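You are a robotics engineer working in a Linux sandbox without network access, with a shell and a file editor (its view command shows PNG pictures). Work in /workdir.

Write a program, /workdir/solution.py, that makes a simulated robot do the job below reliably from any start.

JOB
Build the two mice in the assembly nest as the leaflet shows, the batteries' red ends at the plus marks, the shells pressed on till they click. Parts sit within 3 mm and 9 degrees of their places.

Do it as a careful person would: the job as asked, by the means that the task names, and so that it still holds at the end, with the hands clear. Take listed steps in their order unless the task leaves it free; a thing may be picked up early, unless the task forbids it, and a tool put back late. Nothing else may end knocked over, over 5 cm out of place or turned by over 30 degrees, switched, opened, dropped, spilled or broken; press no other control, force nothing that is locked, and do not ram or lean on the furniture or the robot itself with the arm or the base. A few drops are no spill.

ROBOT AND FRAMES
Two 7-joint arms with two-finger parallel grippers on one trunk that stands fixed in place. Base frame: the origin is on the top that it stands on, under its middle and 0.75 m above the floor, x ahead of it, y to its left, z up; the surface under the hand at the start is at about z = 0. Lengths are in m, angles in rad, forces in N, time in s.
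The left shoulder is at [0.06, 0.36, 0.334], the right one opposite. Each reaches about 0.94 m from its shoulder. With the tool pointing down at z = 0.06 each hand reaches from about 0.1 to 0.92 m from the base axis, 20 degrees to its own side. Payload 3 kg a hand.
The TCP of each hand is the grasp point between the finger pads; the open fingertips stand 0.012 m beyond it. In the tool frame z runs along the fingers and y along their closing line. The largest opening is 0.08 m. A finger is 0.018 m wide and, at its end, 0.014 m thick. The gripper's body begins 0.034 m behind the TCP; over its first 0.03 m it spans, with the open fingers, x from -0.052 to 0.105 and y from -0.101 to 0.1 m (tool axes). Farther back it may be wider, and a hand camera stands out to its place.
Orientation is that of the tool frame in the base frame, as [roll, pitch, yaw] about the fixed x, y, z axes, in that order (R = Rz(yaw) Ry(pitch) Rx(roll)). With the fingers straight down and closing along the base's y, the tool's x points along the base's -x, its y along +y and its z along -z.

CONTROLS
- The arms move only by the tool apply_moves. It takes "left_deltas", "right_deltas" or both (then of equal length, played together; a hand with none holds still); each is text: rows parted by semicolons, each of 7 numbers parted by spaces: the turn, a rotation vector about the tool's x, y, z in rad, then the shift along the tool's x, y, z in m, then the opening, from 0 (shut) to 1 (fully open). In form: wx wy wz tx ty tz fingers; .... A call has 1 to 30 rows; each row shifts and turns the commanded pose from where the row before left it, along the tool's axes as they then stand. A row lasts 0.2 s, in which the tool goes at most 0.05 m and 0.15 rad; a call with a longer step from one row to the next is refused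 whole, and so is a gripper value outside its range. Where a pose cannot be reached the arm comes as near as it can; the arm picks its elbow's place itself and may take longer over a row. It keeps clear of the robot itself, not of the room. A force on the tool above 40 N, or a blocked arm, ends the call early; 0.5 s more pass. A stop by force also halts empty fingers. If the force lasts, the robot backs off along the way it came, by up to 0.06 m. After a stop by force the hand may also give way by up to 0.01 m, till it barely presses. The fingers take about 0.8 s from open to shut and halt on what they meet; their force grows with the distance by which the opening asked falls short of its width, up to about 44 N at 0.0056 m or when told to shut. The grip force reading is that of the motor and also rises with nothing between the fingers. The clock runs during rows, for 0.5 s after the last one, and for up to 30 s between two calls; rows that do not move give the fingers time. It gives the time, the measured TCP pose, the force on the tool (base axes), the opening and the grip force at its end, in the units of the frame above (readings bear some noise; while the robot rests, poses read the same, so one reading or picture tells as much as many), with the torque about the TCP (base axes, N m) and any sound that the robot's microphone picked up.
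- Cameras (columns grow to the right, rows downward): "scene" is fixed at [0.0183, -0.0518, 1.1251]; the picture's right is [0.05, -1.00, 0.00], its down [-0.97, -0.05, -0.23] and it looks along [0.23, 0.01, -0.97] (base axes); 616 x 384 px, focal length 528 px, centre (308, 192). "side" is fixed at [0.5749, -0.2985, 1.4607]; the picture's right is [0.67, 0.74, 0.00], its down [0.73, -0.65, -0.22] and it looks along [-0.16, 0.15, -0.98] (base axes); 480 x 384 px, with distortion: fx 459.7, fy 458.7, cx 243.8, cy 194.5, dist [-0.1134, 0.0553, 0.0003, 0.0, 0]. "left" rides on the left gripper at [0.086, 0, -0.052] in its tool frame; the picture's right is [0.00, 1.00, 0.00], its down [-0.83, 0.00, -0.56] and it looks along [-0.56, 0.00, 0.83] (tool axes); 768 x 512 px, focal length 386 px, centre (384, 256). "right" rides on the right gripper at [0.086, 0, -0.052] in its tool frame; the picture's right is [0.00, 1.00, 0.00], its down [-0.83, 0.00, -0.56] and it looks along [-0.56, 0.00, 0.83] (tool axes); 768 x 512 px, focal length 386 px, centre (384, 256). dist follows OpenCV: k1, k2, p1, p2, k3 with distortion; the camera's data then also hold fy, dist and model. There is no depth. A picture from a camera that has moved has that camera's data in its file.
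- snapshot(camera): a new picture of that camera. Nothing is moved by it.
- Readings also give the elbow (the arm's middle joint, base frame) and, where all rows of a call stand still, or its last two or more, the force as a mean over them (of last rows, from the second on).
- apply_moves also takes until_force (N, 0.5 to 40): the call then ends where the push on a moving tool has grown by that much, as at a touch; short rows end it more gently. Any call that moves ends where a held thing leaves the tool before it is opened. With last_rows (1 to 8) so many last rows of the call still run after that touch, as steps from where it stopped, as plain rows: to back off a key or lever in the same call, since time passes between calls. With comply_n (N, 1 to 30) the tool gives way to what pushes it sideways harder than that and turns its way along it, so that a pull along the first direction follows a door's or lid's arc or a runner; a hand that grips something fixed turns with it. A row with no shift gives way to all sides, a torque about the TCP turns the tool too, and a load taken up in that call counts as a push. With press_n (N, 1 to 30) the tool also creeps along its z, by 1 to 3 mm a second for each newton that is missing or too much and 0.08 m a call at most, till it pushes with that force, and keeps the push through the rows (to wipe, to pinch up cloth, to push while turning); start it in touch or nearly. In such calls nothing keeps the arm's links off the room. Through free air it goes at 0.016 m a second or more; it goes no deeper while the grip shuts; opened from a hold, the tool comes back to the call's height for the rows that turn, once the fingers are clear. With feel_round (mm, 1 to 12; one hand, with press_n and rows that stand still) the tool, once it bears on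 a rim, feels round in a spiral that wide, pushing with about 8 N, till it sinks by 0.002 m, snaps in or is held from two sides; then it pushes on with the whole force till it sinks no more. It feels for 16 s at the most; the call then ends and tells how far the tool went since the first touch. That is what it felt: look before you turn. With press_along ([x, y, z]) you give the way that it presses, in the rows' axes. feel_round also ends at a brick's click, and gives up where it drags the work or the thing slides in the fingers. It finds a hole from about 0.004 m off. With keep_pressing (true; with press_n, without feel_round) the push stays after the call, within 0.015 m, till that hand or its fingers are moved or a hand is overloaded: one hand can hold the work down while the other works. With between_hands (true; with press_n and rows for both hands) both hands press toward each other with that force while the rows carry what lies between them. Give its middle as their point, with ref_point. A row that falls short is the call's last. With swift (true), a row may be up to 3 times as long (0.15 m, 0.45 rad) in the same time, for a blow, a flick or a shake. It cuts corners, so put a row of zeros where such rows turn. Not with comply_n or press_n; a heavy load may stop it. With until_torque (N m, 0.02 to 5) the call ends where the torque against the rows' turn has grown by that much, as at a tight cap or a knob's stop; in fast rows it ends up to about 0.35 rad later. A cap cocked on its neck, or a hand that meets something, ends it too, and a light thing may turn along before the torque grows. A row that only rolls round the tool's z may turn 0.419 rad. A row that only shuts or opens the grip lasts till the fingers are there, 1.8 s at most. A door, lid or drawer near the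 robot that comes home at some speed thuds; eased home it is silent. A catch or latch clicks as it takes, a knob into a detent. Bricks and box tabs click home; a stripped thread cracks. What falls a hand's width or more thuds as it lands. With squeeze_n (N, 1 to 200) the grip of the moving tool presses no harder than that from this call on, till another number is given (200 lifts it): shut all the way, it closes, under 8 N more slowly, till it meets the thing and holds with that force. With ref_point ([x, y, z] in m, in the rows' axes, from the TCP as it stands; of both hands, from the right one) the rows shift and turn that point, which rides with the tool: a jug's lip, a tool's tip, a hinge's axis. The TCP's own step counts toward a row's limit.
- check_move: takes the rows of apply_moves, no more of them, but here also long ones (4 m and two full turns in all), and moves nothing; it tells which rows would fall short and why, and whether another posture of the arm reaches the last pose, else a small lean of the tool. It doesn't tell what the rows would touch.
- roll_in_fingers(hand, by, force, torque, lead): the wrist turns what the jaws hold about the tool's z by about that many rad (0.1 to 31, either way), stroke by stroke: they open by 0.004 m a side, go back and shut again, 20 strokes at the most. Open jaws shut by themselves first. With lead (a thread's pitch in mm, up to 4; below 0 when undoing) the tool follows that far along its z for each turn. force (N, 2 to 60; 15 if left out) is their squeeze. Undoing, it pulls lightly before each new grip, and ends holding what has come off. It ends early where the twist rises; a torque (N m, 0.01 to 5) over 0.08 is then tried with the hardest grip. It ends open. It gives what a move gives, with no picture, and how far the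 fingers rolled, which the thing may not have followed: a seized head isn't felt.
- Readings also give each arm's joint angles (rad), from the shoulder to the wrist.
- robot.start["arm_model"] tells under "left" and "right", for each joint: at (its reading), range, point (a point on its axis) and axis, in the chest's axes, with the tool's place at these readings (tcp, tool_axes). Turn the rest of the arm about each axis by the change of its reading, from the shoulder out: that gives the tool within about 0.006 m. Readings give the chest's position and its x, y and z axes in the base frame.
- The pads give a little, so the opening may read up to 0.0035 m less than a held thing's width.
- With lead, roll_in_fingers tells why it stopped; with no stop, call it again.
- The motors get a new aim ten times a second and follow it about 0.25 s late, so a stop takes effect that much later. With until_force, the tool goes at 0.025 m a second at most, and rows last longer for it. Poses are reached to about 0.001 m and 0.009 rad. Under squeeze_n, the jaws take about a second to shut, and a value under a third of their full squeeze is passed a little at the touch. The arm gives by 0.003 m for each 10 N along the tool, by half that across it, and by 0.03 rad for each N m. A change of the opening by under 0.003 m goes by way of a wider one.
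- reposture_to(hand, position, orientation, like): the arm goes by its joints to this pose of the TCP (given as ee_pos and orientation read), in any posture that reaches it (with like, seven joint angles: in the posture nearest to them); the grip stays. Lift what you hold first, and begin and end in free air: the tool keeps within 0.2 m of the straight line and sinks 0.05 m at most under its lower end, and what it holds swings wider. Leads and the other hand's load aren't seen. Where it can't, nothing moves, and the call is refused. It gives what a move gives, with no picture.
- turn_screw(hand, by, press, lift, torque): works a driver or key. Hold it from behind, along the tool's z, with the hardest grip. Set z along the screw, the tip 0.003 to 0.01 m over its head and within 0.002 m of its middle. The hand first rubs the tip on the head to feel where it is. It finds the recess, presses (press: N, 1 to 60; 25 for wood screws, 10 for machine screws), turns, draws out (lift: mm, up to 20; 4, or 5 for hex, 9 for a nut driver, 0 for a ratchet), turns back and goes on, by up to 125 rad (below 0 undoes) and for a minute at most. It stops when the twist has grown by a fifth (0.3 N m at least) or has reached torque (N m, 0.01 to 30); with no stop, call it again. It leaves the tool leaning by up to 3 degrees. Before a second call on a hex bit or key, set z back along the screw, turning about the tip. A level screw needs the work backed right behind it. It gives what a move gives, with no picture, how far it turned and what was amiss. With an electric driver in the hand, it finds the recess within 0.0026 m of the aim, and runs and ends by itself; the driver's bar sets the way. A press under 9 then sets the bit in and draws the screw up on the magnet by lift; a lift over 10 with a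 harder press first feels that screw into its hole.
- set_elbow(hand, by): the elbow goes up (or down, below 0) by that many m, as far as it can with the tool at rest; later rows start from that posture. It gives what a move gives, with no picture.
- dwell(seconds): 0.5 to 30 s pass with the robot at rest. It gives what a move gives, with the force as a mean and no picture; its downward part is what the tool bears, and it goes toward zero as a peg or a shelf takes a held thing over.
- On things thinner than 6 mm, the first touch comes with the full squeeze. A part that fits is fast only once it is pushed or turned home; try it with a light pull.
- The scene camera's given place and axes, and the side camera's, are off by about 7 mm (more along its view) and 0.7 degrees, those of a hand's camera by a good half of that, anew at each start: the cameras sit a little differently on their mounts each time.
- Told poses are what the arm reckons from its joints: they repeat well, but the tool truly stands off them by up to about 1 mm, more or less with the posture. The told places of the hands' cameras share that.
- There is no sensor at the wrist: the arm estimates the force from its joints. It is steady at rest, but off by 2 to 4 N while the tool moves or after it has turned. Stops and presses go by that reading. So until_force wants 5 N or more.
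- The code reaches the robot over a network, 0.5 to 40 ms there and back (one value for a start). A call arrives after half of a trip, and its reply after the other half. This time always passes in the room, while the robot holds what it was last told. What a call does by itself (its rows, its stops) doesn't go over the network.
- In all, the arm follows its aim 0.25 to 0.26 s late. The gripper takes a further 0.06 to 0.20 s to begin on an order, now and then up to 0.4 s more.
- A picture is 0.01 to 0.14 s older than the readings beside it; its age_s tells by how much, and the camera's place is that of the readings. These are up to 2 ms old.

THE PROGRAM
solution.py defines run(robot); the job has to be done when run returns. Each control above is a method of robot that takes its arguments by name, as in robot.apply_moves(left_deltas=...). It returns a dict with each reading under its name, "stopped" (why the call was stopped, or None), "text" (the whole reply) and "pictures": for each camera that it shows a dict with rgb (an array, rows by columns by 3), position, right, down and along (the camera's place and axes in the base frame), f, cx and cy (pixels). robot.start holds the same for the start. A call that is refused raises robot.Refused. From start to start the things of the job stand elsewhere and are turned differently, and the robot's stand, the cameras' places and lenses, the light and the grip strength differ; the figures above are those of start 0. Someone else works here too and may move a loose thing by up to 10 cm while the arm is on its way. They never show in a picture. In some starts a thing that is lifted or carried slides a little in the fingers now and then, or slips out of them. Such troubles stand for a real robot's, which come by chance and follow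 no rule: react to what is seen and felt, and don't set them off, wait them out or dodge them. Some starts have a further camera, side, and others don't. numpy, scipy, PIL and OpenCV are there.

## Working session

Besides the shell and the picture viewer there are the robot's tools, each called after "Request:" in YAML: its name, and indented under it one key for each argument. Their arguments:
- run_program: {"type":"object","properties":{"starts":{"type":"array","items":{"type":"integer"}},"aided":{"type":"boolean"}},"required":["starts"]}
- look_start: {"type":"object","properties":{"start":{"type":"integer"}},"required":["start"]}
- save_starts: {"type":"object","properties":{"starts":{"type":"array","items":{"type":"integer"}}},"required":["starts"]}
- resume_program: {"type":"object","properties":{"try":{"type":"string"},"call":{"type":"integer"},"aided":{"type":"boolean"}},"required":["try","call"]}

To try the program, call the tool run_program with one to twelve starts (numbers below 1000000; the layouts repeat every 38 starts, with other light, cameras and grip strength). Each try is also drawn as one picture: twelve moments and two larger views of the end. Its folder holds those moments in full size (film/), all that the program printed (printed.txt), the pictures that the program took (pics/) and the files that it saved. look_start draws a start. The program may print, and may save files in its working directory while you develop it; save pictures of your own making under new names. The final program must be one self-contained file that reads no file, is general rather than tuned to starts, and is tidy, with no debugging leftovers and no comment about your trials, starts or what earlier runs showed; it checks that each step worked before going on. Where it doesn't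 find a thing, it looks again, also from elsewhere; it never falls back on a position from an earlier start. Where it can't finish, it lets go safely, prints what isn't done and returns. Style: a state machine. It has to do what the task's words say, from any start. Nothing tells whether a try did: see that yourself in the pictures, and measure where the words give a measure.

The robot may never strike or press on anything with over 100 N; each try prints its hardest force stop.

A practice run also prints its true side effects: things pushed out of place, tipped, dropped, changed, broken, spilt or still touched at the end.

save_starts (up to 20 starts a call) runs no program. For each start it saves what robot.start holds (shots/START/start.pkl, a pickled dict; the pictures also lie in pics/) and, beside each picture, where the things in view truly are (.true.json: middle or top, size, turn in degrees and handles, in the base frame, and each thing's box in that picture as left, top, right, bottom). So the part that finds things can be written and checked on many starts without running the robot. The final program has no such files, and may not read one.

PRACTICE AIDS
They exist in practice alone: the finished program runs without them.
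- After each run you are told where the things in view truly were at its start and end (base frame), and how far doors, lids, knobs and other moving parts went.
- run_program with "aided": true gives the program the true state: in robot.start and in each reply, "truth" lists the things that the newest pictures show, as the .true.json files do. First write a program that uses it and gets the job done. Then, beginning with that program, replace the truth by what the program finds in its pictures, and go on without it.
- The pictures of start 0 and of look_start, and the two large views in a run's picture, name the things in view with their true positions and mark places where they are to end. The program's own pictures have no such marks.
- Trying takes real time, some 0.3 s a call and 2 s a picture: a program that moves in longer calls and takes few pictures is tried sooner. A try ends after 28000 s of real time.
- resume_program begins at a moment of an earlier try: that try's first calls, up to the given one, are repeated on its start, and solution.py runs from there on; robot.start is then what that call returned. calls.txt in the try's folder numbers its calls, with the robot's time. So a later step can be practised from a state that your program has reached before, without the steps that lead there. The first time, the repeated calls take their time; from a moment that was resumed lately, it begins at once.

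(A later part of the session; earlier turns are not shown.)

```bash
cd /workdir/dev; cat src/i_*
```

```text
# ---------------------------------------------------------------- choosing arms, grips and places

CARRY = HEADROOM + 0.012    # the height at which a load's lowest point travels
DETOUR = 6                  # the cost of setting a part down and gripping it anew
FUSSY = 8                   # how much more a grip's cost counts when the part is to be seated from it
LEVEL = 100 * DEG           # the fingers always point further down than this
WRITHING = np.array([0.1, 0.1, 0.5, 0.1, 1, 0.3, 0.05])     # the cost of turning each joint by 1 rad with a load
SHOVE = 0.065               # how far a part is pushed out of a tight place


@dataclass(eq=False)
class Reach:
    """How an arm brings its tool down to a pose, to pick a part up, put it down, press it or push it."""
    arm: Arm
    pose: np.ndarray
    rise: float                 # how far above the pose the arm arrives and leaves
    cost: float
    gap: float                  # how much wider than what they hold the fingers open
    joints: np.ndarray = None   # the posture up there
    grip: Grip = None
    host: Thing = None          # what the part is put on, if not on the bench
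    place: np.ndarray = None    # the part's pose on the host, or on the bench
    colour: str = None          # the mouse that it is seated in
    drop: float = 0.0           # how far above that place the fingers must let go
    push: np.ndarray = None     # the motion that follows, if the part is pushed
    later: float = 0.0          # the cost of the further detours that the part will need from that place

    @property
    def raised(self):
        return shift(z=self.rise) @ self.pose

    @property
    def stations(self):
        return [self.raised, self.pose] + ([] if self.push is None else [self.push @ self.pose])

    @property
    def target(self):
        return self.host.pose @ self.place if self.host else self.place


def gripping(part, grip):
    """The tool's pose for a grip on a part, raised a little if the fingertips would touch the bench."""
    pose = part.pose @ grip.tool
    return shift(z=np.clip(0.8 * MM - fingers_at(pose, grip.span)[:, 2].min(), 0, 2 * MM)) @ pose


def finger_cost(pose, width, gap, things):
    """How tight it is for the fingers at a pose, shut on a part and opened by a gap; infinite if they touch something."""
    points = np.vstack([fingers_at(pose, width), fingers_at(pose, width + gap)])
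    room, side_room = clearance(np.stack([points, points + 3 * MM * UP]), 0, things + [TABLE], 4 * MM)
    return 2 - side_room / (2 * MM) if room > 0.3 * MM else np.inf


def rise_for(tool, part):
    return max(CARRY - min(part.points[:, 2].min(), tool[2, 3] - TIP), 0.035)


class Planner:
    def __init__(self, space, bench):
        self.space, self.bench = space, bench
        self.spoilt = Counter()     # what has gone wrong with this step so far, as extra cost
        self.missed = []            # the reaches of this step that an arm didn't get to

    def _posed(self, reaches, things, start=None):
        """Those reaches that an arm can make, each with its best posture, cheapest first; a load is brought from the posture start."""
        found = []
        for arm in self.space.arms:
            own, other = [reach for reach in reaches if reach.arm is arm], self.space.other(arm)
            if not own:
                continue
            joints, strain = arm.postures(np.array([reach.stations for reach in own]))
            smooth = np.abs(np.diff(joints, axis=1)).max((1, 3)) < 0.6
            writhing = 0 if start is None else np.abs(joints[:, 0] - start) @ WRITHING
            missed = sum(np.abs(joints[:, 0] - reach.joints).max(-1) < 0.4 for reach in self.missed if reach.arm is arm)
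            cost = np.where(smooth, strain.max(1) + writhing + 2 * missed, np.inf)
            which, kind = np.nonzero(np.isfinite(cost))
            room = self.space.body_room(arm, joints[which, :, kind], things + [TABLE], other.rest).min(-1)
            cost[which, kind] += np.where(room > 0.003, 40 * (MARGIN - room) + 500 * np.maximum(0.0055 - room, 0), np.inf)
            apart = np.linalg.norm(arm.wrist(joints[which, 0, kind]) - other.shoulder, axis=-1)
            cost[which, kind] += 400 * np.maximum(SHY_OF_SHOULDER - apart, 0)
            found += [replace(reach, joints=joints[k, 0, cost[k].argmin()], cost=reach.cost + cost[k].min())
                      for k, reach in enumerate(own) if np.isfinite(cost[k].min())]
        return sorted(found, key=lambda reach: reach.cost)

    def _in_the_way(self, things, point):
        return nearby(things + self.space.stands + self.space.berths + self.space.tall, point, 0.06)

    # ------------------------------------------------------------ picking up

    def picks(self, part, others, costs):
        """Ways to pick a part up, by its grips with a cost between two bounds."""
        reaches, close = [], self._in_the_way(others, part.centre)
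        for grip in part.kind.grips:
            if costs[0] <= grip.cost < costs[1] and lean(part.pose @ grip.tool) > LEVEL:
                pose = gripping(part, grip)
                cost, gap = min((finger_cost(pose, grip.span, gap, close) + extra, gap) for gap, extra in ((0.012, 0), (0.006, 0.6)))
                reaches += [Reach(arm, pose, rise_for(pose, part), cost + grip.cost + self.spoilt[arm, grip], gap, grip=grip)
                            for arm in self.space.arms if np.isfinite(cost)]
        return self._posed(reaches, others + [part])

    def fetch(self, part, colours, without=None):
        """The best way to pick a part up for seating in one of these mice, or for setting it aside; or None."""
        others = [thing for thing in self.bench.around(part.centre, 0.3, part) if thing is not without]
        options = []
        for costs in itertools.pairwise((0, 0.5, 1.5, 2.5, np.inf)):
            for pick in self.picks(part, others, costs)[:12]:
                if not options or pick.cost + FUSSY * pick.grip.cost < min(total for total, _, _ in options):
                    seating = self.seating(pick, part, pick.grip.held, colours)
                    options += [(pick.cost + seating.cost + FUSSY * pick.grip.cost, pick, seating)] if seating else []
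                options.append((pick.cost + self.detour(part), pick, None))
            options.sort(key=lambda option: option[0])
            while options and options[0][0] < costs[1] + self.detour(part) + 1:
                total, pick, put = options.pop(0)
                put = put or self.standing(pick, part, pick.grip.held)
                if put and put.later:
                    bisect.insort(options, (total + put.later, pick, replace(put, later=0)), key=lambda option: option[0])
                elif put and self._passable(pick, part, put):
                    return replace(pick, cost=total)
        return None

    def _passable(self, pick, part, put):
        """Whether there are ways for the arm to get to a part and to carry it on."""
        arm, beside = copy.copy(pick.arm), self.space.other(pick.arm).rest
        arm.joints, arm.load, arm.grip, arm.width = pick.joints, part, pick.grip.held, pick.grip.width
        if self.space.route(arm, put.joints, beside) is None:
            return False
        arm.load = None
        return self.space.route(arm, arm.rest, beside) is not None

    def detour(self, part):
        return DETOUR * (3 if part.kind is WHEEL else 1) + self.spoilt[part.kind]

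    # ------------------------------------------------------------ putting down

    def _placings(self, pick, part, held, goals):
        """Ways to put down a part that is held at this pose in the fingers; each goal is a host, a pose on it and a mouse's colour."""
        arm, width, kind, reaches = pick.arm, pick.grip.width, part.kind, []
        held = upright(kind, held, -UP)
        for host, place, colour in goals:
            goal = replace(part, pose=place if host is None else host.pose @ place)
            pose = goal.pose @ inverse(held)
            if lean(pose) < LEVEL:
                continue
            fall = 0 if host else max(MM - fingers_at(pose, width)[:, 2].min(), 0)
            drop, gap = (kind.drop, 0.004) if colour and kind.drop else (fall, 0.008)
            pose = shift(z=drop) @ pose
            cost = finger_cost(pose, width, gap, self.bench.around(goal.centre, 0.06, part))
            if np.isfinite(cost) and fall < 0.008:
                reaches.append(Reach(arm, pose, rise_for(pose, goal), cost, gap, host=host, place=place, colour=colour, drop=drop))
        return self._posed(reaches, self.bench.around(self.bench.nest.centre, 1, part), pick.joints)

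    def seating(self, pick, part, held, colours):
        """The best way to seat a held part in one of these mice, or None."""
        goals = [(self.bench.mice.get(colour, self.bench.nest), part.kind.seat @ twin, colour)
                 for colour in colours for twin in part.kind.twins]
        return next(iter(self._placings(pick, part, held, goals)), None)

    def _free_spots(self, arm, part):
        """Spots on the bench with room for a part, within easy reach of this arm and of one that reaches the nest."""
        nest = self.bench.nest.centre
        spots = np.array([(x, nest[1] + y, 0.004) for x in np.arange(0.14, 0.6, 0.02) for y in np.arange(-0.48, 0.49, 0.02)])
        things = self.bench.around(nest, 1, part) + self.space.stands + self.space.berths + self.space.tall
        room = clearance(spots[:, None], part.mesh.radius, things, 0.05)

        def stretch(arm, points):
            return np.maximum(np.abs(np.linalg.norm((points - arm.shoulder)[..., :2], axis=-1) - 0.51) - 0.17, 0)

        cost = 60 * (0.05 - room) + np.linalg.norm(spots - nest, axis=1) + 20 * stretch(arm, spots)
        cost += 20 * np.min([stretch(other, spots) + stretch(other, nest) for other in self.space.arms], axis=0)
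        cost[room < 0.005] = np.inf
        for _ in range(6):
            best = spots[cost.argmin()]
            if np.isfinite(cost.min()):
                yield best[:2]
            cost[np.linalg.norm(spots - best, axis=1) < 0.07] = np.inf

    def standing(self, pick, part, held):
        """The best way to set a held part down where it can be picked up well, or None."""
        kind, fallback = part.kind, None
        if kind is WHEEL:
            wheels = [wheel for wheel in self.bench.of(WHEEL) if wheel is not part]
            goals = [(holder, CRADLE @ twin, None) for holder in self.bench.of(HOLDER) for twin in EITHER_WAY
                     if not any(overlap(holder, wheel) for wheel in wheels)]
            for reach in self._placings(pick, part, held, goals):
                return reach
        spots = list(self._free_spots(pick.arm, part))
        for slant, rest in (*zip(kind.rests, kind.rests), *kind.topples, *zip(kind.falls, kind.falls)):
            lying, later = resting(part.mesh, slant), DETOUR * (2 + kind.falls.index(rest) if rest in kind.falls else 0)
            for spot in spots:
                goals = [(None, shift(*spot) @ turn("z", yaw) @ lying @ twin, None)
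                         for yaw in range(0, 360, 45) for twin in kind.twins[:1 if slant is FLAT else 2]]
                for reach in self._placings(pick, part, held, goals)[:3]:
                    after = replace(part, pose=reach.place @ inverse(lying) @ resting(part.mesh, rest))
                    anew = self.picks(after, self.bench.around(after.centre, 0.2, part), (0, SURE))
                    if any(self._serves_nest(other.arm) for other in anew):
                        return replace(reach, later=later)
                    fallback = fallback or replace(reach, later=later + DETOUR)
            if fallback:
                return fallback
        return None

    def _serves_nest(self, arm):
        poses = [self.bench.nest.pose @ shift(x, y, 0.04) @ DOWN for x in (-0.035, 0.027) for y in COLOURS.values()]
        return np.isfinite(arm.postures(np.array(poses))[1].min(1)).all()

    def destination(self, pick, colours):
        """Where the part goes next that was picked up in this way."""
        part, held = pick.arm.load, pick.arm.grip
        seating = self.seating(pick, part, held, colours)
        if seating and seating.cost + FUSSY * pick.grip.cost < self.detour(part):
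            return seating
        return self.standing(pick, part, held) or seating

    def pressing(self, shell, colour):
        """The best way to set two fingertips on the dome of a shell that lies on its seat, or None."""
        mouse, x = self.bench.mice[colour], 0.022 * np.sign(shell.mesh.centre[0])
        poses = [mouse.pose @ shell.kind.seat @ shift(x, 0, shell.mesh.high[2] + TIP) @ twin @ DOWN for twin in EITHER_WAY]
        reaches = [Reach(arm, pose, rise_for(pose, shell), 0, 0.012, host=mouse, place=shell.kind.seat, colour=colour)
                   for arm in self.space.arms for pose in poses]
        return next(iter(self._posed(reaches, self.bench.around(shell.centre, 1))), None)

    # ------------------------------------------------------------ parts that can't be gripped as they lie

    def burden(self, part):
        """A part that lies on this one, or None."""
        return next((other for other in self.bench.parts if other.kind is not WHEEL and other.centre[2] > part.centre[2] + MM
                     and other.mesh.radius < part.mesh.radius and lies_over(other, part)), None)

    def neighbours(self, part):
        """The parts round this one that could be moved away, nearest first."""
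        others = [other for other in nearby(self.bench.parts, part.centre, 0.1) if other is not part and other.kind is not WHEEL]
        return [other for other in sorted(others, key=lambda other: np.linalg.norm(other.centre - part.centre)) if self.fetch(other, ())]

    def _pushes(self, part, others, angle):
        """Ways to push a part toward a heading with the sides of the fingertips, best of all spread apart behind its middle."""
        frame = shift(*part.centre[:2], max(part.points[:, 2].min(), 0)) @ turn("z", angle)
        outline, way = apply(inverse(frame), part.points), frame[:3, 0]
        close, breadth, push = self._in_the_way(others, part.centre), np.ptp(outline[:, 1]), shift(*way * SHOVE)
        poses = np.concatenate([shift(outline[:, 0].min() - 0.012, side * breadth) @ fingertip_poses() for side in both_ways(0.2, 0.36)])
        spread = (np.abs(poses[:, 1, 1]) > 0.9) & (np.abs(poses[:, 2, 1]) < 0.1) & (np.abs(poses[:, 1, 3]) < 0.1 * breadth)
        costs = 1 - spread + 4 * np.abs(poses[:, 1, 3]) / breadth + (1 + poses[:, 2, 2])
        poses = frame @ poses
        balls, room = apply(poses, HAND_BALLS[:, :3]), np.full(len(poses), 0.01)
        for share, thing in itertools.product((0, 1, 0.5), close + self.space.fixed):
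            free = room > 0
            room[free] = np.minimum(room[free], clearance(balls[free] + share * push[:3, 3], HAND_BALLS[:, 3], [thing], 0.01))
        steps, reaches = np.arange(0.03, -0.04, -0.002)[:, None, None] * way, []
        order = [k for k in np.argsort(costs - 400 * room) if room[k] > 0]
        for k in [k for k in order if spread[k]][:30] + [k for k in order if not spread[k]][:50]:
            gap = 0.45 * breadth * spread[k]
            points = fingers_at(poses[k], gap)[::3]
            touching = clearance(np.vstack([points, points + 0.006 * UP]) + steps, 0, [part], 0.004) < 0.002
            pose = shift(*steps[min(np.flatnonzero(touching).max(initial=0) + 1, len(steps) - 1), 0]) @ poses[k]
            cost = max(finger_cost(shift(*way * SHOVE * share) @ pose, gap, 0, close) for share in (0, 0.33, 0.67, 1))
            if np.isfinite(cost) and clearance(apply(pose, HAND_BALLS[:, :3]), HAND_BALLS[:, 3], [part]) > 0.008:
                reaches += [Reach(arm, pose, rise_for(pose, part), cost + costs[k] + self.spoilt[arm, angle], gap, push=push)
                            for arm in self.space.arms]
        return self._posed(reaches, others)

    def shove(self, part, colours):
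        """The best way to push a part out of a tight place, and whether it should then be fit to grip."""
        others = self.bench.around(part.centre, 0.3, part)
        walls, points = self.space.fixed + self.space.tall, part.points + 2 * MM * UP
        start = clearance(points, 0, others + walls, 0.003)
        headings = []
        for angle in range(0, 360, 20):
            way = turn("z", angle)[:3, 0] * SHOVE
            if clearance(points + np.array([0.33, 0.67, 1.2])[:, None, None] * way, 0, others + walls).min() >= start:
                headings.append((clearance((part.centre + way)[None], 0, walls + self.space.berths, 0.2)
                                 + clearance((part.centre + way)[None], 0, others, 0.06), angle))
        fallback = None
        for _, angle in sorted(headings, reverse=True):
            for reach in self._pushes(part, others, angle)[:1]:
                if self.fetch(replace(part, pose=reach.push @ part.pose), colours, part):
                    return reach, True
                fallback = fallback or reach
        return fallback, False

    def remedy(self, part, colours):
        """For a part that can't be gripped: a neighbour to set aside, a way to push it, or None."""
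        others = self.neighbours(part)
        for other in others:
            if self.fetch(part, colours, other):
                return other
        shove, promising = self.shove(part, colours)
        return shove if promising or not others else others[0]
```

```bash
cd /workdir/dev; cat src/j_*
```

```text
# ---------------------------------------------------------------- the job

SURVEY_VIEWS = {"left": ((0.36, 0.55, 0), (0.38, 0.3, 0), (0.33, 0.08, 0)),     # the camera's x, y and sideways tilt
                "right": ((0.33, -0.13, 0), (0.38, -0.34, 0), (0.38, -0.39, -28))}
NUDGES = np.array([(0, 0, 0), (0, 0, 0), (1.2, 0, 0), (-1.2, 0, 0)]) * MM     # where to aim, try by try, along the tool's axes
SWEEPS = ((0.32, (0.18, 0.47), 4), (0.22, (0.12, 0.3, 0.5), 6))     # searches of the bench: distance, x of the rows, columns
SLIPS = [shift(x * MM, 0, z * MM) @ about(0.6 * TIP * UP, turn("y", swing))     # how a part may have slid between the pads
         for xs, zs, swings in (((0, -5, 5), (0, 5, 9), (0,)), ((0, -5, 5), (5,), (-12, 12)), ((0,), (7,), (-24, 24)))
         for x, z, swing in itertools.product(xs, zs, swings)]
PATIENCE = 16       # setbacks in a row before giving up


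class State(Enum):
    SURVEY = auto()     # find the nest, the leaflet and the parts from high up
    CHOOSE = auto()     # decide which part comes next
    SEARCH = auto()     # look elsewhere for a part that is missing
    EXAMINE = auto()    # look closely at the part and its neighbours
    PLAN = auto()       # choose arm and grip, or something to move out of the way first
    SHOVE = auto()      # push a part out of a tight place
    GRASP = auto()
    INSPECT = auto()    # measure how the part lies in the fingers, and decide where it goes
    ALIGN = auto()      # carry it there and line it up
    LOWER = auto()      # lower it by feel, and press a shell till it clicks
    RELEASE = auto()
    PRESS = auto()      # press on a shell that hasn't clicked yet
    CHECK = auto()      # see that it sits in its place
    RECOVER = auto()    # get clear after a setback
    FINISH = auto()
    DONE = auto()


class Job:
    def __init__(self, robot):
        self.rig = Rig(robot)
        self.space = self.rig.space
        self.bench = Bench(self.space)
        self.planner = Planner(self.space, self.bench)
        self.steps = [dict(step) for step in STEPS]     # what is still to be built
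        self.arm = self.rig.arms[0]                     # the arm at work
        self.part, self.colours = None, []              # the part in hand, and the mice that may take it (none: set it aside)
        self.pick = self.put = None
        self.search_views, self.given_up = [], set()    # where to look for what is missing, and kinds that weren't found
        self.second_views = []                          # a view from the side that didn't agree with the one from above
        self.surveys = self.sweeps = self.setbacks = self.tries = self.presses = 0

    def run(self):
        state = State.SURVEY
        while state is not State.DONE:
            try:
                state = getattr(self, state.name.lower())()
            except (Setback, self.rig.robot.Refused) as trouble:
                print(f"Setback in {state.name}: {trouble}")
                self.setbacks += 1
                state = State.RECOVER if self.setbacks < PATIENCE else State.FINISH

    # ------------------------------------------------------------ looking round

    def survey(self):
        if self.surveys == 4:
            return State.FINISH
        aside = np.array([(0, 0), (-0.05, 0.06), (0.02, 0.11), (-0.03, 0.03)][self.surveys])
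        self.surveys += 1
        for arm in self.rig.arms:
            self.rig.move(arm, shift(z=max(0.38 - arm.pose[2, 3], 0)) @ arm.aim, pace=0.04, rest=0)
        views = []
        for arm in self.rig.arms:
            for *spot, tilt in SURVEY_VIEWS[arm.name]:
                cameras = [shift(*spot + aside, 0.43) @ turn("x", tilt) @ turn("z", yaw) @ turn("x", 180) for yaw in (0, 180)]
                views.append(self.view_from([arm], cameras, 0, park=bool(views)))
        self.bench.scan(views, list(self.bench.things))
        if not (self.bench.of(NEST) and self.bench.of(LEAFLET)):
            print("The nest or the leaflet isn't found; looking again.")
            return State.SURVEY
        self.space.lay_out(self.bench.nest, *self.bench.of(LEAFLET))
        view = self.look_at(self.bench.nest.centre, 0.24)
        self.refit(self.bench.nest, view, (4, 4, 0.7, 0.2, 0.2, 0.5), (12, 4, 2))
        self.refresh(view, self.bench.nest.centre, 0.15)
        return State.CHOOSE

    def view_from(self, arms, cameras, costs, park=True):
        """A view from the handiest of these camera poses."""
        ways = [(cost + 0.3 * (arm is not self.arm), joints, pose, arm) for arm in arms
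                for cost, joints, pose in self.rig.ways_to(arm, np.array(cameras) @ inverse(arm.mount), costs)[:1]]
        if not ways:
            raise Setback("no arm can look there")
        _, joints, pose, arm = min(ways, key=lambda way: way[0] + self.planner.spoilt[way[3]])
        self.use(arm, park)
        self.planner.spoilt[arm] += 1
        self.rig.swing(arm, joints, pose)
        self.planner.spoilt[arm] -= 1
        self.rig.open_up(arm)
        return self.rig.look(arm)

    def look_at(self, point, distance):
        options = list(itertools.product((1, 1.25, 1.6), range(0, 360, 30), (0, -17, -34, -46, 17)))
        cameras = [shift(*point[:2]) @ turn("z", yaw) @ turn("x", tilt) @ shift(z=distance * further) @ turn("x", 180)
                   for further, yaw, tilt in options]
        return self.view_from(self.rig.arms, cameras, [4 * (further - 1) + abs(tilt) / 40 for further, _, tilt in options])

    def use(self, arm, park=True):
        if park:
            self.rig.park(self.space.other(arm))
        self.arm = arm

    def refit(self, thing, view, slack, reaches, also=()):
        others = scene_of(self.bench.around(thing.centre, thing.mesh.radius, thing) + list(also))
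        thing.pose, thing.score = fit(thing.mesh, thing.pose, [view], others, slack, reaches)

    def refresh(self, view, point, reach, stale=()):
        """Find afresh the loose things that a view shows round a point, and any that are missing."""
        hidden = view.covered(view.fingers)
        stale = list(stale)
        for thing in self.bench.parts + self.bench.of(HOLDER):
            column, row = np.clip(view.project(thing.points), 0, np.array(hidden.shape[::-1]) - 1).astype(int).T
            if hidden[row, column].mean() < 0.1 and np.linalg.norm(thing.centre - point) < reach:
                stale.append(thing)
        found = self.bench.scan([view] + self.second_views, set(stale), (point[:2] - reach, point[:2] + reach))
        for thing in set(stale):
            if self.bench.missing()[thing.kind] and not any(coincides(thing, [other]) for other in found if other.kind is thing.kind):
                self.miss(thing.kind, thing.centre)
        return found

    def miss(self, kind, point):
        """Note that a part is gone from where it was, so that the search begins there."""
        self.bench.upset.add(kind)
        self.search_views[:0] = [(point * (1, 1, 0), distance) for distance in (0.2, 0.3)]

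    def dismiss(self, part):
        """Forget a part that seems to have been something else."""
        self.bench.things.remove(part)
        self.bench.ghosts.append(part)
        self.miss(part.kind, part.centre)
        self.setbacks -= 0.6

    def search(self):
        if not self.search_views:
            if self.sweeps == len(SWEEPS):
                self.given_up.update(self.bench.missing())
                return State.CHOOSE
            distance, rows, columns = SWEEPS[self.sweeps]
            points = [np.array([x, self.bench.nest.centre[1] + y, 0]) for x in rows for y in np.linspace(-0.42, 0.42, columns)]
            points.sort(key=lambda point: np.linalg.norm(point - self.arm.pose[:3, 3]))
            self.search_views = [(point, distance) for point in points]
            self.sweeps += 1
            self.bench.upset.update(self.bench.missing())
            self.bench.ghosts.clear()
        point, distance = self.search_views.pop(0)
        self.refresh(self.look_at(point, distance), point, 0.85 * distance)
        return State.CHOOSE

    # ------------------------------------------------------------ deciding

    def choose(self):
        if not self.steps:
            return State.FINISH
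        if set(self.bench.missing()) - self.given_up:
            return State.SEARCH
        step = self.steps[0]
        in_nest = [part for part in self.bench.parts if part.kind not in step.values() and lies_over(part, self.bench.nest)
                   and (part.kind is not WHEEL or WHEEL in self.bench.upset)]
        choices = [(part, []) for part in in_nest] or [(part, [colour for colour in step if step[colour] is part.kind])
                                                       for part in self.bench.of(*step.values())]
        if not choices:
            return State.FINISH
        picks = [self.planner.fetch(*choice) for choice in choices]
        costs = [(pick.cost + 0.5 * (pick.arm is not self.arm) if pick else 100) - 200 * lies_over(part, self.bench.nest)
                 for pick, (part, _) in zip(picks, choices)]
        best = int(np.argmin(costs))
        self.part, self.colours = choices[best]
        self.arm = picks[best].arm if picks[best] else self.arm
        return State.EXAMINE

    def examine(self):
        expected, kind, point = self.part, self.part.kind, self.part.centre
        view = self.look_at(point, 0.19)
        for mouse in nearby(self.bench.mice.values(), point, 0):
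            self.refit(mouse, view, (2, 2, 0.7, 0.3, 0.3, 1.5), (8, 4, 2))
        found = [thing for thing in self.refresh(view, point, 0.14, [expected]) if thing.kind is kind]
        self.part = min(found, key=lambda thing: np.linalg.norm(thing.centre - point), default=None)
        if not self.part:
            self.bench.ghosts.append(expected)
            raise Setback(f"the {kind.name} isn't where it was")
        if np.linalg.norm(self.part.centre - point) > 0.04:
            raise Setback(f"the {kind.name} seems to lie elsewhere")
        if self.part.score < kind.plain - 0.1 * self.sweeps:
            self.dismiss(self.part)
            raise Setback(f"what seemed to be a {kind.name} doesn't look like one from close by")
        return self.judge(self.colours) or State.PLAN

    def plan(self):
        obstacle = self.planner.burden(self.part)
        self.pick = None if obstacle else self.planner.fetch(self.part, self.colours)
        if self.pick:
            return State.GRASP
        remedy = obstacle or self.planner.remedy(self.part, self.colours)
        if not remedy:
            raise Setback(f"there is no way to grip the {self.part.kind.name}")
        self.setbacks += 0.5
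        if isinstance(remedy, Reach):
            self.pick = remedy
            return State.SHOVE
        self.part, self.colours = remedy, []
        return State.EXAMINE

    def shove(self):
        reach, arm, rig = self.pick, self.pick.arm, self.rig
        self.planner.spoilt[arm, round(np.arctan2(*reach.push[1::-1, 3]) / DEG) % 360] += 2
        self.touch_down(reach, 0)
        if arm.pose[2, 3] > reach.pose[2, 3] + 0.002:
            raise Setback(f"the fingers met something beside the {self.part.kind.name}")
        start = arm.aim
        rig.slide(arm, reach.push @ start, pace=0.004, until_force=10)
        way = (arm.pose - start)[:3, 3] * (1, 1, 0)
        self.part.pose = shift(*0.8 * way) @ self.part.pose
        self.bench.upset.add(self.part.kind)
        rig.slide(arm, shift(*-0.004 * unit(way)) @ arm.aim, pace=0.002, rest=0, until_force=8)
        self.lift()
        return State.EXAMINE

    def travel(self, reach):
        self.planner.missed.append(reach)
        self.rig.swing(reach.arm, reach.joints, reach.raised)
        self.planner.missed.pop()

    def touch_down(self, reach, beyond):
        """Bring the empty fingers down by feel to a pose, or so far beyond it."""
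        arm, rig = reach.arm, self.rig
        self.second_views = []
        self.lift()
        self.use(arm)
        rig.jaws(arm, reach.gap)
        self.travel(reach)
        rig.move(arm, shift(z=0.012 if beyond else 0.03) @ reach.pose, until_force=10)
        rig.slide(arm, shift(z=-beyond) @ reach.pose, pace=0.001 if beyond else 0.004, until_force=7)

    # ------------------------------------------------------------ picking up

    def grasp(self):
        part, pick, arm, rig = self.part, self.pick, self.pick.arm, self.rig
        self.use(arm)
        self.planner.spoilt[arm, pick.grip] += 2
        self.planner.spoilt[arm] += 0.5
        hover, opening = shift(z=min(0.045, pick.rise)) @ pick.pose, min(pick.grip.span + pick.gap, OPEN)
        rig.jaws(arm, OPEN if self.space.admits(fingers_at(hover, OPEN)) else opening)
        self.travel(pick)
        rig.move(arm, hover, until_force=10)
        before, aslant = part.pose, lean(part.pose) > 3 * DEG
        view = rig.look(arm)
        self.refit(part, view, (2, 2, 1.5, 3, 3, 3) if aslant else (2, 2, 0.35, 0.4, 0.4, 3), (12, 4, 2))
        part.pose = upright(part.kind, part.pose, UP)
        score = part.score + (part.kind is RECEIVER and cap_score(view, part.pose, self.bench.around(part.centre, 0.02, part)))
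        if score < part.kind.shows - 0.08 * len(self.second_views) or gap(before, part.pose)[0] > 0.006:
            if self.second_views and part.kind in self.bench.upset:
                self.dismiss(part)
            part.pose, self.second_views = before, [view]
            self.planner.spoilt[arm, pick.grip] -= 1.5
            raise Setback(f"the {part.kind.name} doesn't show where it lay")
        self.second_views = []
        pose = gripping(part, pick.grip)
        arm.opening = opening
        rig.move(arm, shift(z=0.028) @ pose, rest=4, until_force=10)
        rig.slide(arm, pose, pace=0.004, until_force=7)
        if arm.pose[2, 3] > pose[2, 3] + 0.002:
            raise Setback(f"the fingers stopped {(arm.pose[2, 3] - pose[2, 3]) / MM:.0f} mm above the {part.kind.name}")
        if pick.grip.span > pick.grip.width + MM:      # pads that stand askew first turn the part gently
            rig.jaws(arm, 0, 4)
        rig.jaws(arm, 0, part.kind.squeeze)
        if not pick.grip.width - 0.004 < arm.width < pick.grip.span + 0.002:
            width = arm.width
            rig.jaws(arm, opening)
            if width < 0.002 and part.kind in self.bench.upset:
                self.dismiss(part)
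            raise Setback(f"the fingers shut to {width / MM:.1f} mm on the {part.kind.name}")
        square = arm.width < (pick.grip.width + pick.grip.span) / 2
        nominal = pick.grip.held if square else inverse(pick.grip.tool)
        arm.grip = pose_of(step_of(inverse(arm.pose) @ part.pose @ pick.grip.tool) * (1, 0, 1, 0, 1, 0)) @ nominal
        arm.load, self.tries, self.presses = part, 0, 0
        self.bench.things.remove(part)
        self.planner.spoilt[arm, pick.grip] -= 1.5
        self.planner.spoilt[arm] -= 0.5
        rig.move(arm, shift(z=pick.rise) @ pose)
        return State.INSPECT

    def measure_grip(self, view):
        """Fit the held part; gives how far it has shifted in the fingers."""
        arm, part = self.arm, self.part
        if arm.width < 0.002:
            raise Setback(f"the {part.kind.name} has left the fingers")
        before, middle = arm.grip, shift(*part.mesh.centre)
        others, axes = scene_of(self.bench.around(apply(arm.pose @ before, part.mesh.centre), 0.15)), arm.pose[:3, :3]

        def attempt(slip, slack, reaches, doubt):
            pose, score = fit(part.mesh, arm.pose @ slip @ before, [view], others, slack, reaches, axes)
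            grip = upright(part.kind, inverse(arm.pose) @ pose, -UP)
            distance, angle = gap(upright(part.kind, before, -UP) @ middle, grip @ middle)
            return score - doubt * (0.03 + part.kind.wary * (distance / 0.05 + angle / (250 * DEG))), score, grip

        fits = [attempt(shift(), (1, 0.4, 0.5, 1, 1.5, 1.2), (4, 2, 2), 0)]
        fits += [attempt(slip, (2, 0.5, 2, 2, 6, 3), (12, 4, 2), 1) for slip in SLIPS]
        _, part.score, arm.grip = max(fits, key=lambda found: found[0])
        part.pose = arm.pose @ arm.grip
        points = part.mesh.centre[None] if part.kind.round else part.mesh.points
        return np.linalg.norm(apply(arm.grip, points) - apply(before, points), axis=1).max()

    def inspect(self):
        self.measure_grip(self.rig.look(self.arm))
        doubtful = self.part.score < 0.3 or self.tries >= len(NUDGES)
        self.put = self.planner.destination(replace(self.pick, joints=self.arm.joints), [] if doubtful else self.colours)
        if not self.put:
            raise Setback(f"there is no way to put the {self.part.kind.name} down")
        return State.ALIGN

    # ------------------------------------------------------------ putting down

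    def goal(self):
        """The tool's pose that brings the held part to its place."""
        return self.put.target @ inverse(self.arm.grip)

    def align(self):
        arm, put, rig = self.arm, self.put, self.rig
        self.travel(put)
        rig.move(arm, shift(z=self.part.kind.hover) @ self.goal(), until_force=10)
        view = rig.look(arm)
        if self.measure_grip(view) > 0.003:
            raise Setback(f"the {self.part.kind.name} has shifted in the fingers")
        if put.host:
            self.refit(put.host, view, (1.5, 1.5, 0.6, 0.3, 0.3, 1), (8, 4, 2), [self.part])
        return State.LOWER

    def lower(self):
        arm, put, kind, rig = self.arm, self.put, self.part.kind, self.rig
        goal = shift(z=put.drop) @ self.goal()
        aim = goal @ shift(*NUDGES[self.tries % len(NUDGES)])
        self.tries += 1
        rig.sounds.clear()
        near = 0.01 - put.drop / 2
        if rig.slide(arm, shift(z=kind.hover - put.drop) @ aim, shift(z=near) @ aim, pace=0.005, until_force=8):
            aim = shift(*0.7 * (arm.aim - arm.pose)[:2, 3]) @ aim
            rig.slide(arm, shift(z=near) @ aim, shift(z=-0.005 + put.drop / 3) @ aim, pace=0.001, rest=0, until_force=6)
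        clicks = kind.clicks and put.colour

        def height():
            return arm.pose[2, 3] - goal[2, 3]

        if clicks and height() < 0.0045 and not self.heard_click():
            rig.slide(arm, shift(z=-0.015) @ arm.pose, pace=0.001, rest=0, until_force=22)
        elif not clicks and height() > 0.0015:
            rig.slide(arm, shift(z=-height() - 0.004) @ arm.pose, pace=0.001, rest=0, until_force=9)
        if arm.width < 0.002:
            raise Setback(f"the {kind.name} has left the fingers")
        low, high = (-0.0037 - put.drop, 0.002) if put.host and not clicks else (-np.inf, 0.0045)
        if not low < height() < high and self.tries < 2 * len(NUDGES) and not self.heard_click():
            raise Setback(f"the {kind.name} came to rest {height() / MM:+.1f} mm off its height")
        return State.RELEASE

    def heard_click(self):
        return self.part.kind.clicks and any(word in str(self.rig.sounds) for word in ("snap", "click"))

    def let_go(self, gap):
        arm = self.arm
        push = arm.pose[2, 3] - arm.aim[2, 3]
        if push > 0.002:
            self.rig.slide(arm, shift(z=push - MM) @ arm.aim, pace=0.005)
        self.part.pose = arm.pose @ arm.grip
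        self.bench.things.append(self.part)
        arm.load = None
        self.rig.jaws(arm, arm.width + gap)

    def release(self):
        arm, put, part = self.arm, self.put, self.part
        self.let_go(put.gap)
        part.pose = put.target
        self.rig.move(arm, shift(z=0.01) @ arm.aim, pace=0.004, rest=0)
        if put.colour:
            return State.CHECK
        if lean(part.pose) > 3 * DEG:
            self.bench.upset.add(part.kind)
        self.planner.spoilt[part.kind] += 3
        self.setbacks += 0.5
        self.lift()
        return State.CHOOSE

    def press(self):
        arm, rig = self.put.arm, self.rig
        self.presses += 1
        rig.sounds.clear()
        self.touch_down(self.put, 0.008)
        for force in (20, 30):
            if not self.heard_click():
                rig.slide(arm, shift(z=-0.02) @ arm.pose, pace=0.001, rest=0, until_force=force)
        rig.move(arm, shift(z=0.005) @ arm.pose, rest=0)
        return State.CHECK

    def check(self):
        arm, put, part = self.arm, self.put, self.part
        self.rig.move(arm, shift(z=0.025) @ arm.aim)
        self.rig.open_up(arm)
        view = self.rig.look(arm)
        self.refit(put.host, view, (1.5, 1.5, 0.6, 0.3, 0.3, 1), (8, 4, 2))
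        part.pose = put.target
        if not self.heard_click():
            self.refit(part, view, (2, 2, 1.5, 2, 2, 3), (10, 4, 2))
        state = (self.heard_click() or part.score > 0.3) and self.judge([put.colour])
        if not state:
            self.bench.upset.add(part.kind)
            raise Setback(f"the {part.kind.name} doesn't seem to sit in its place")
        self.lift()
        return state

    def judge(self, colours):
        """What follows if the part lies at its place in one of these mice: the next part, or pressing it home."""
        part, middle = self.part, shift(*self.part.mesh.centre)
        for colour, twin in itertools.product(colours, part.kind.twins):
            host = self.bench.mice.get(colour, self.bench.nest)
            distance, angle = gap(host.pose @ part.kind.seat @ twin @ middle, upright(part.kind, part.pose, UP) @ middle)
            if part.kind.clicks and not self.heard_click():
                self.put = self.planner.pressing(part, colour) if distance < 0.006 and angle < 9 * DEG and self.presses < 2 else None
                return self.put and State.PRESS
            if distance < 0.0025 and angle < 6 * DEG:
                self.count_in(colour)
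                return State.CHOOSE
        return None

    def count_in(self, colour):
        part, bench = self.part, self.bench
        bench.things.remove(part)
        bench.built.append(part)
        if colour in bench.mice:
            bench.mice[colour].mesh = bench.mice[colour].mesh.joined(part.mesh, part.kind.seat)
        else:
            bench.mice[colour] = replace(part)
        del self.steps[0][colour]
        self.steps = [step for step in self.steps if step]
        self.planner.spoilt.clear()
        self.planner.missed.clear()
        self.rig.sounds.clear()
        self.search_views, self.setbacks, self.sweeps, self.presses = [], 0, 0, 0
        print(f"The {colour} mouse has its {part.kind.name}.")

    # ------------------------------------------------------------ setbacks and the end

    def lift(self):
        """Rise straight up till the fingers and their load are above all that lies on the bench."""
        arm = self.arm
        lowest = min(arm.pose[2, 3] - TIP, apply(arm.pose @ arm.grip, arm.load.mesh.points)[:, 2].min() if arm.load else np.inf)
        if lowest < CARRY - 0.003:
            self.rig.move(arm, shift(z=CARRY - lowest + arm.pose[2, 3] - arm.aim[2, 3]) @ arm.aim)

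    def recover(self):
        arm = self.arm
        if arm.load and arm.width < 0.002:
            self.miss(arm.load.kind, (arm.before + arm.pose)[:3, 3] / 2)
            self.bench.ghosts.clear()
            self.planner.missed.clear()
            arm.load = None
            arm.opening = arm.width
        self.lift()
        if arm.load:
            return State.INSPECT
        return State.CHOOSE if self.bench.of(NEST) and self.bench.of(LEAFLET) else State.SURVEY

    def finish(self):
        arm = self.arm
        try:
            if arm.load:
                self.lift()
                self.put = self.planner.standing(self.pick, arm.load, arm.grip)
                if self.put:
                    self.rig.swing(arm, self.put.joints, self.put.raised)
        except (Setback, self.rig.robot.Refused) as trouble:
            print(f"Setback while putting the {self.part.kind.name} away: {trouble}")
        try:
            if arm.load:
                self.rig.slide(arm, shift(z=TIP - arm.pose[2, 3]) @ arm.pose, pace=0.004, until_force=6)
                self.let_go(0.008)
            self.lift()
            self.rig.park(arm)
            self.rig.park(self.space.other(arm))
        except (Setback, self.rig.robot.Refused) as trouble:
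            print(f"Setback while withdrawing: {trouble}")
        undone = [f"the {colour} mouse's {kind.name}" for step in self.steps for colour, kind in step.items()]
        print("Not built in: " + ", ".join(undone) if undone else "Both mice are built.")
        return State.DONE


def run(robot):
    Job(robot).run()
```

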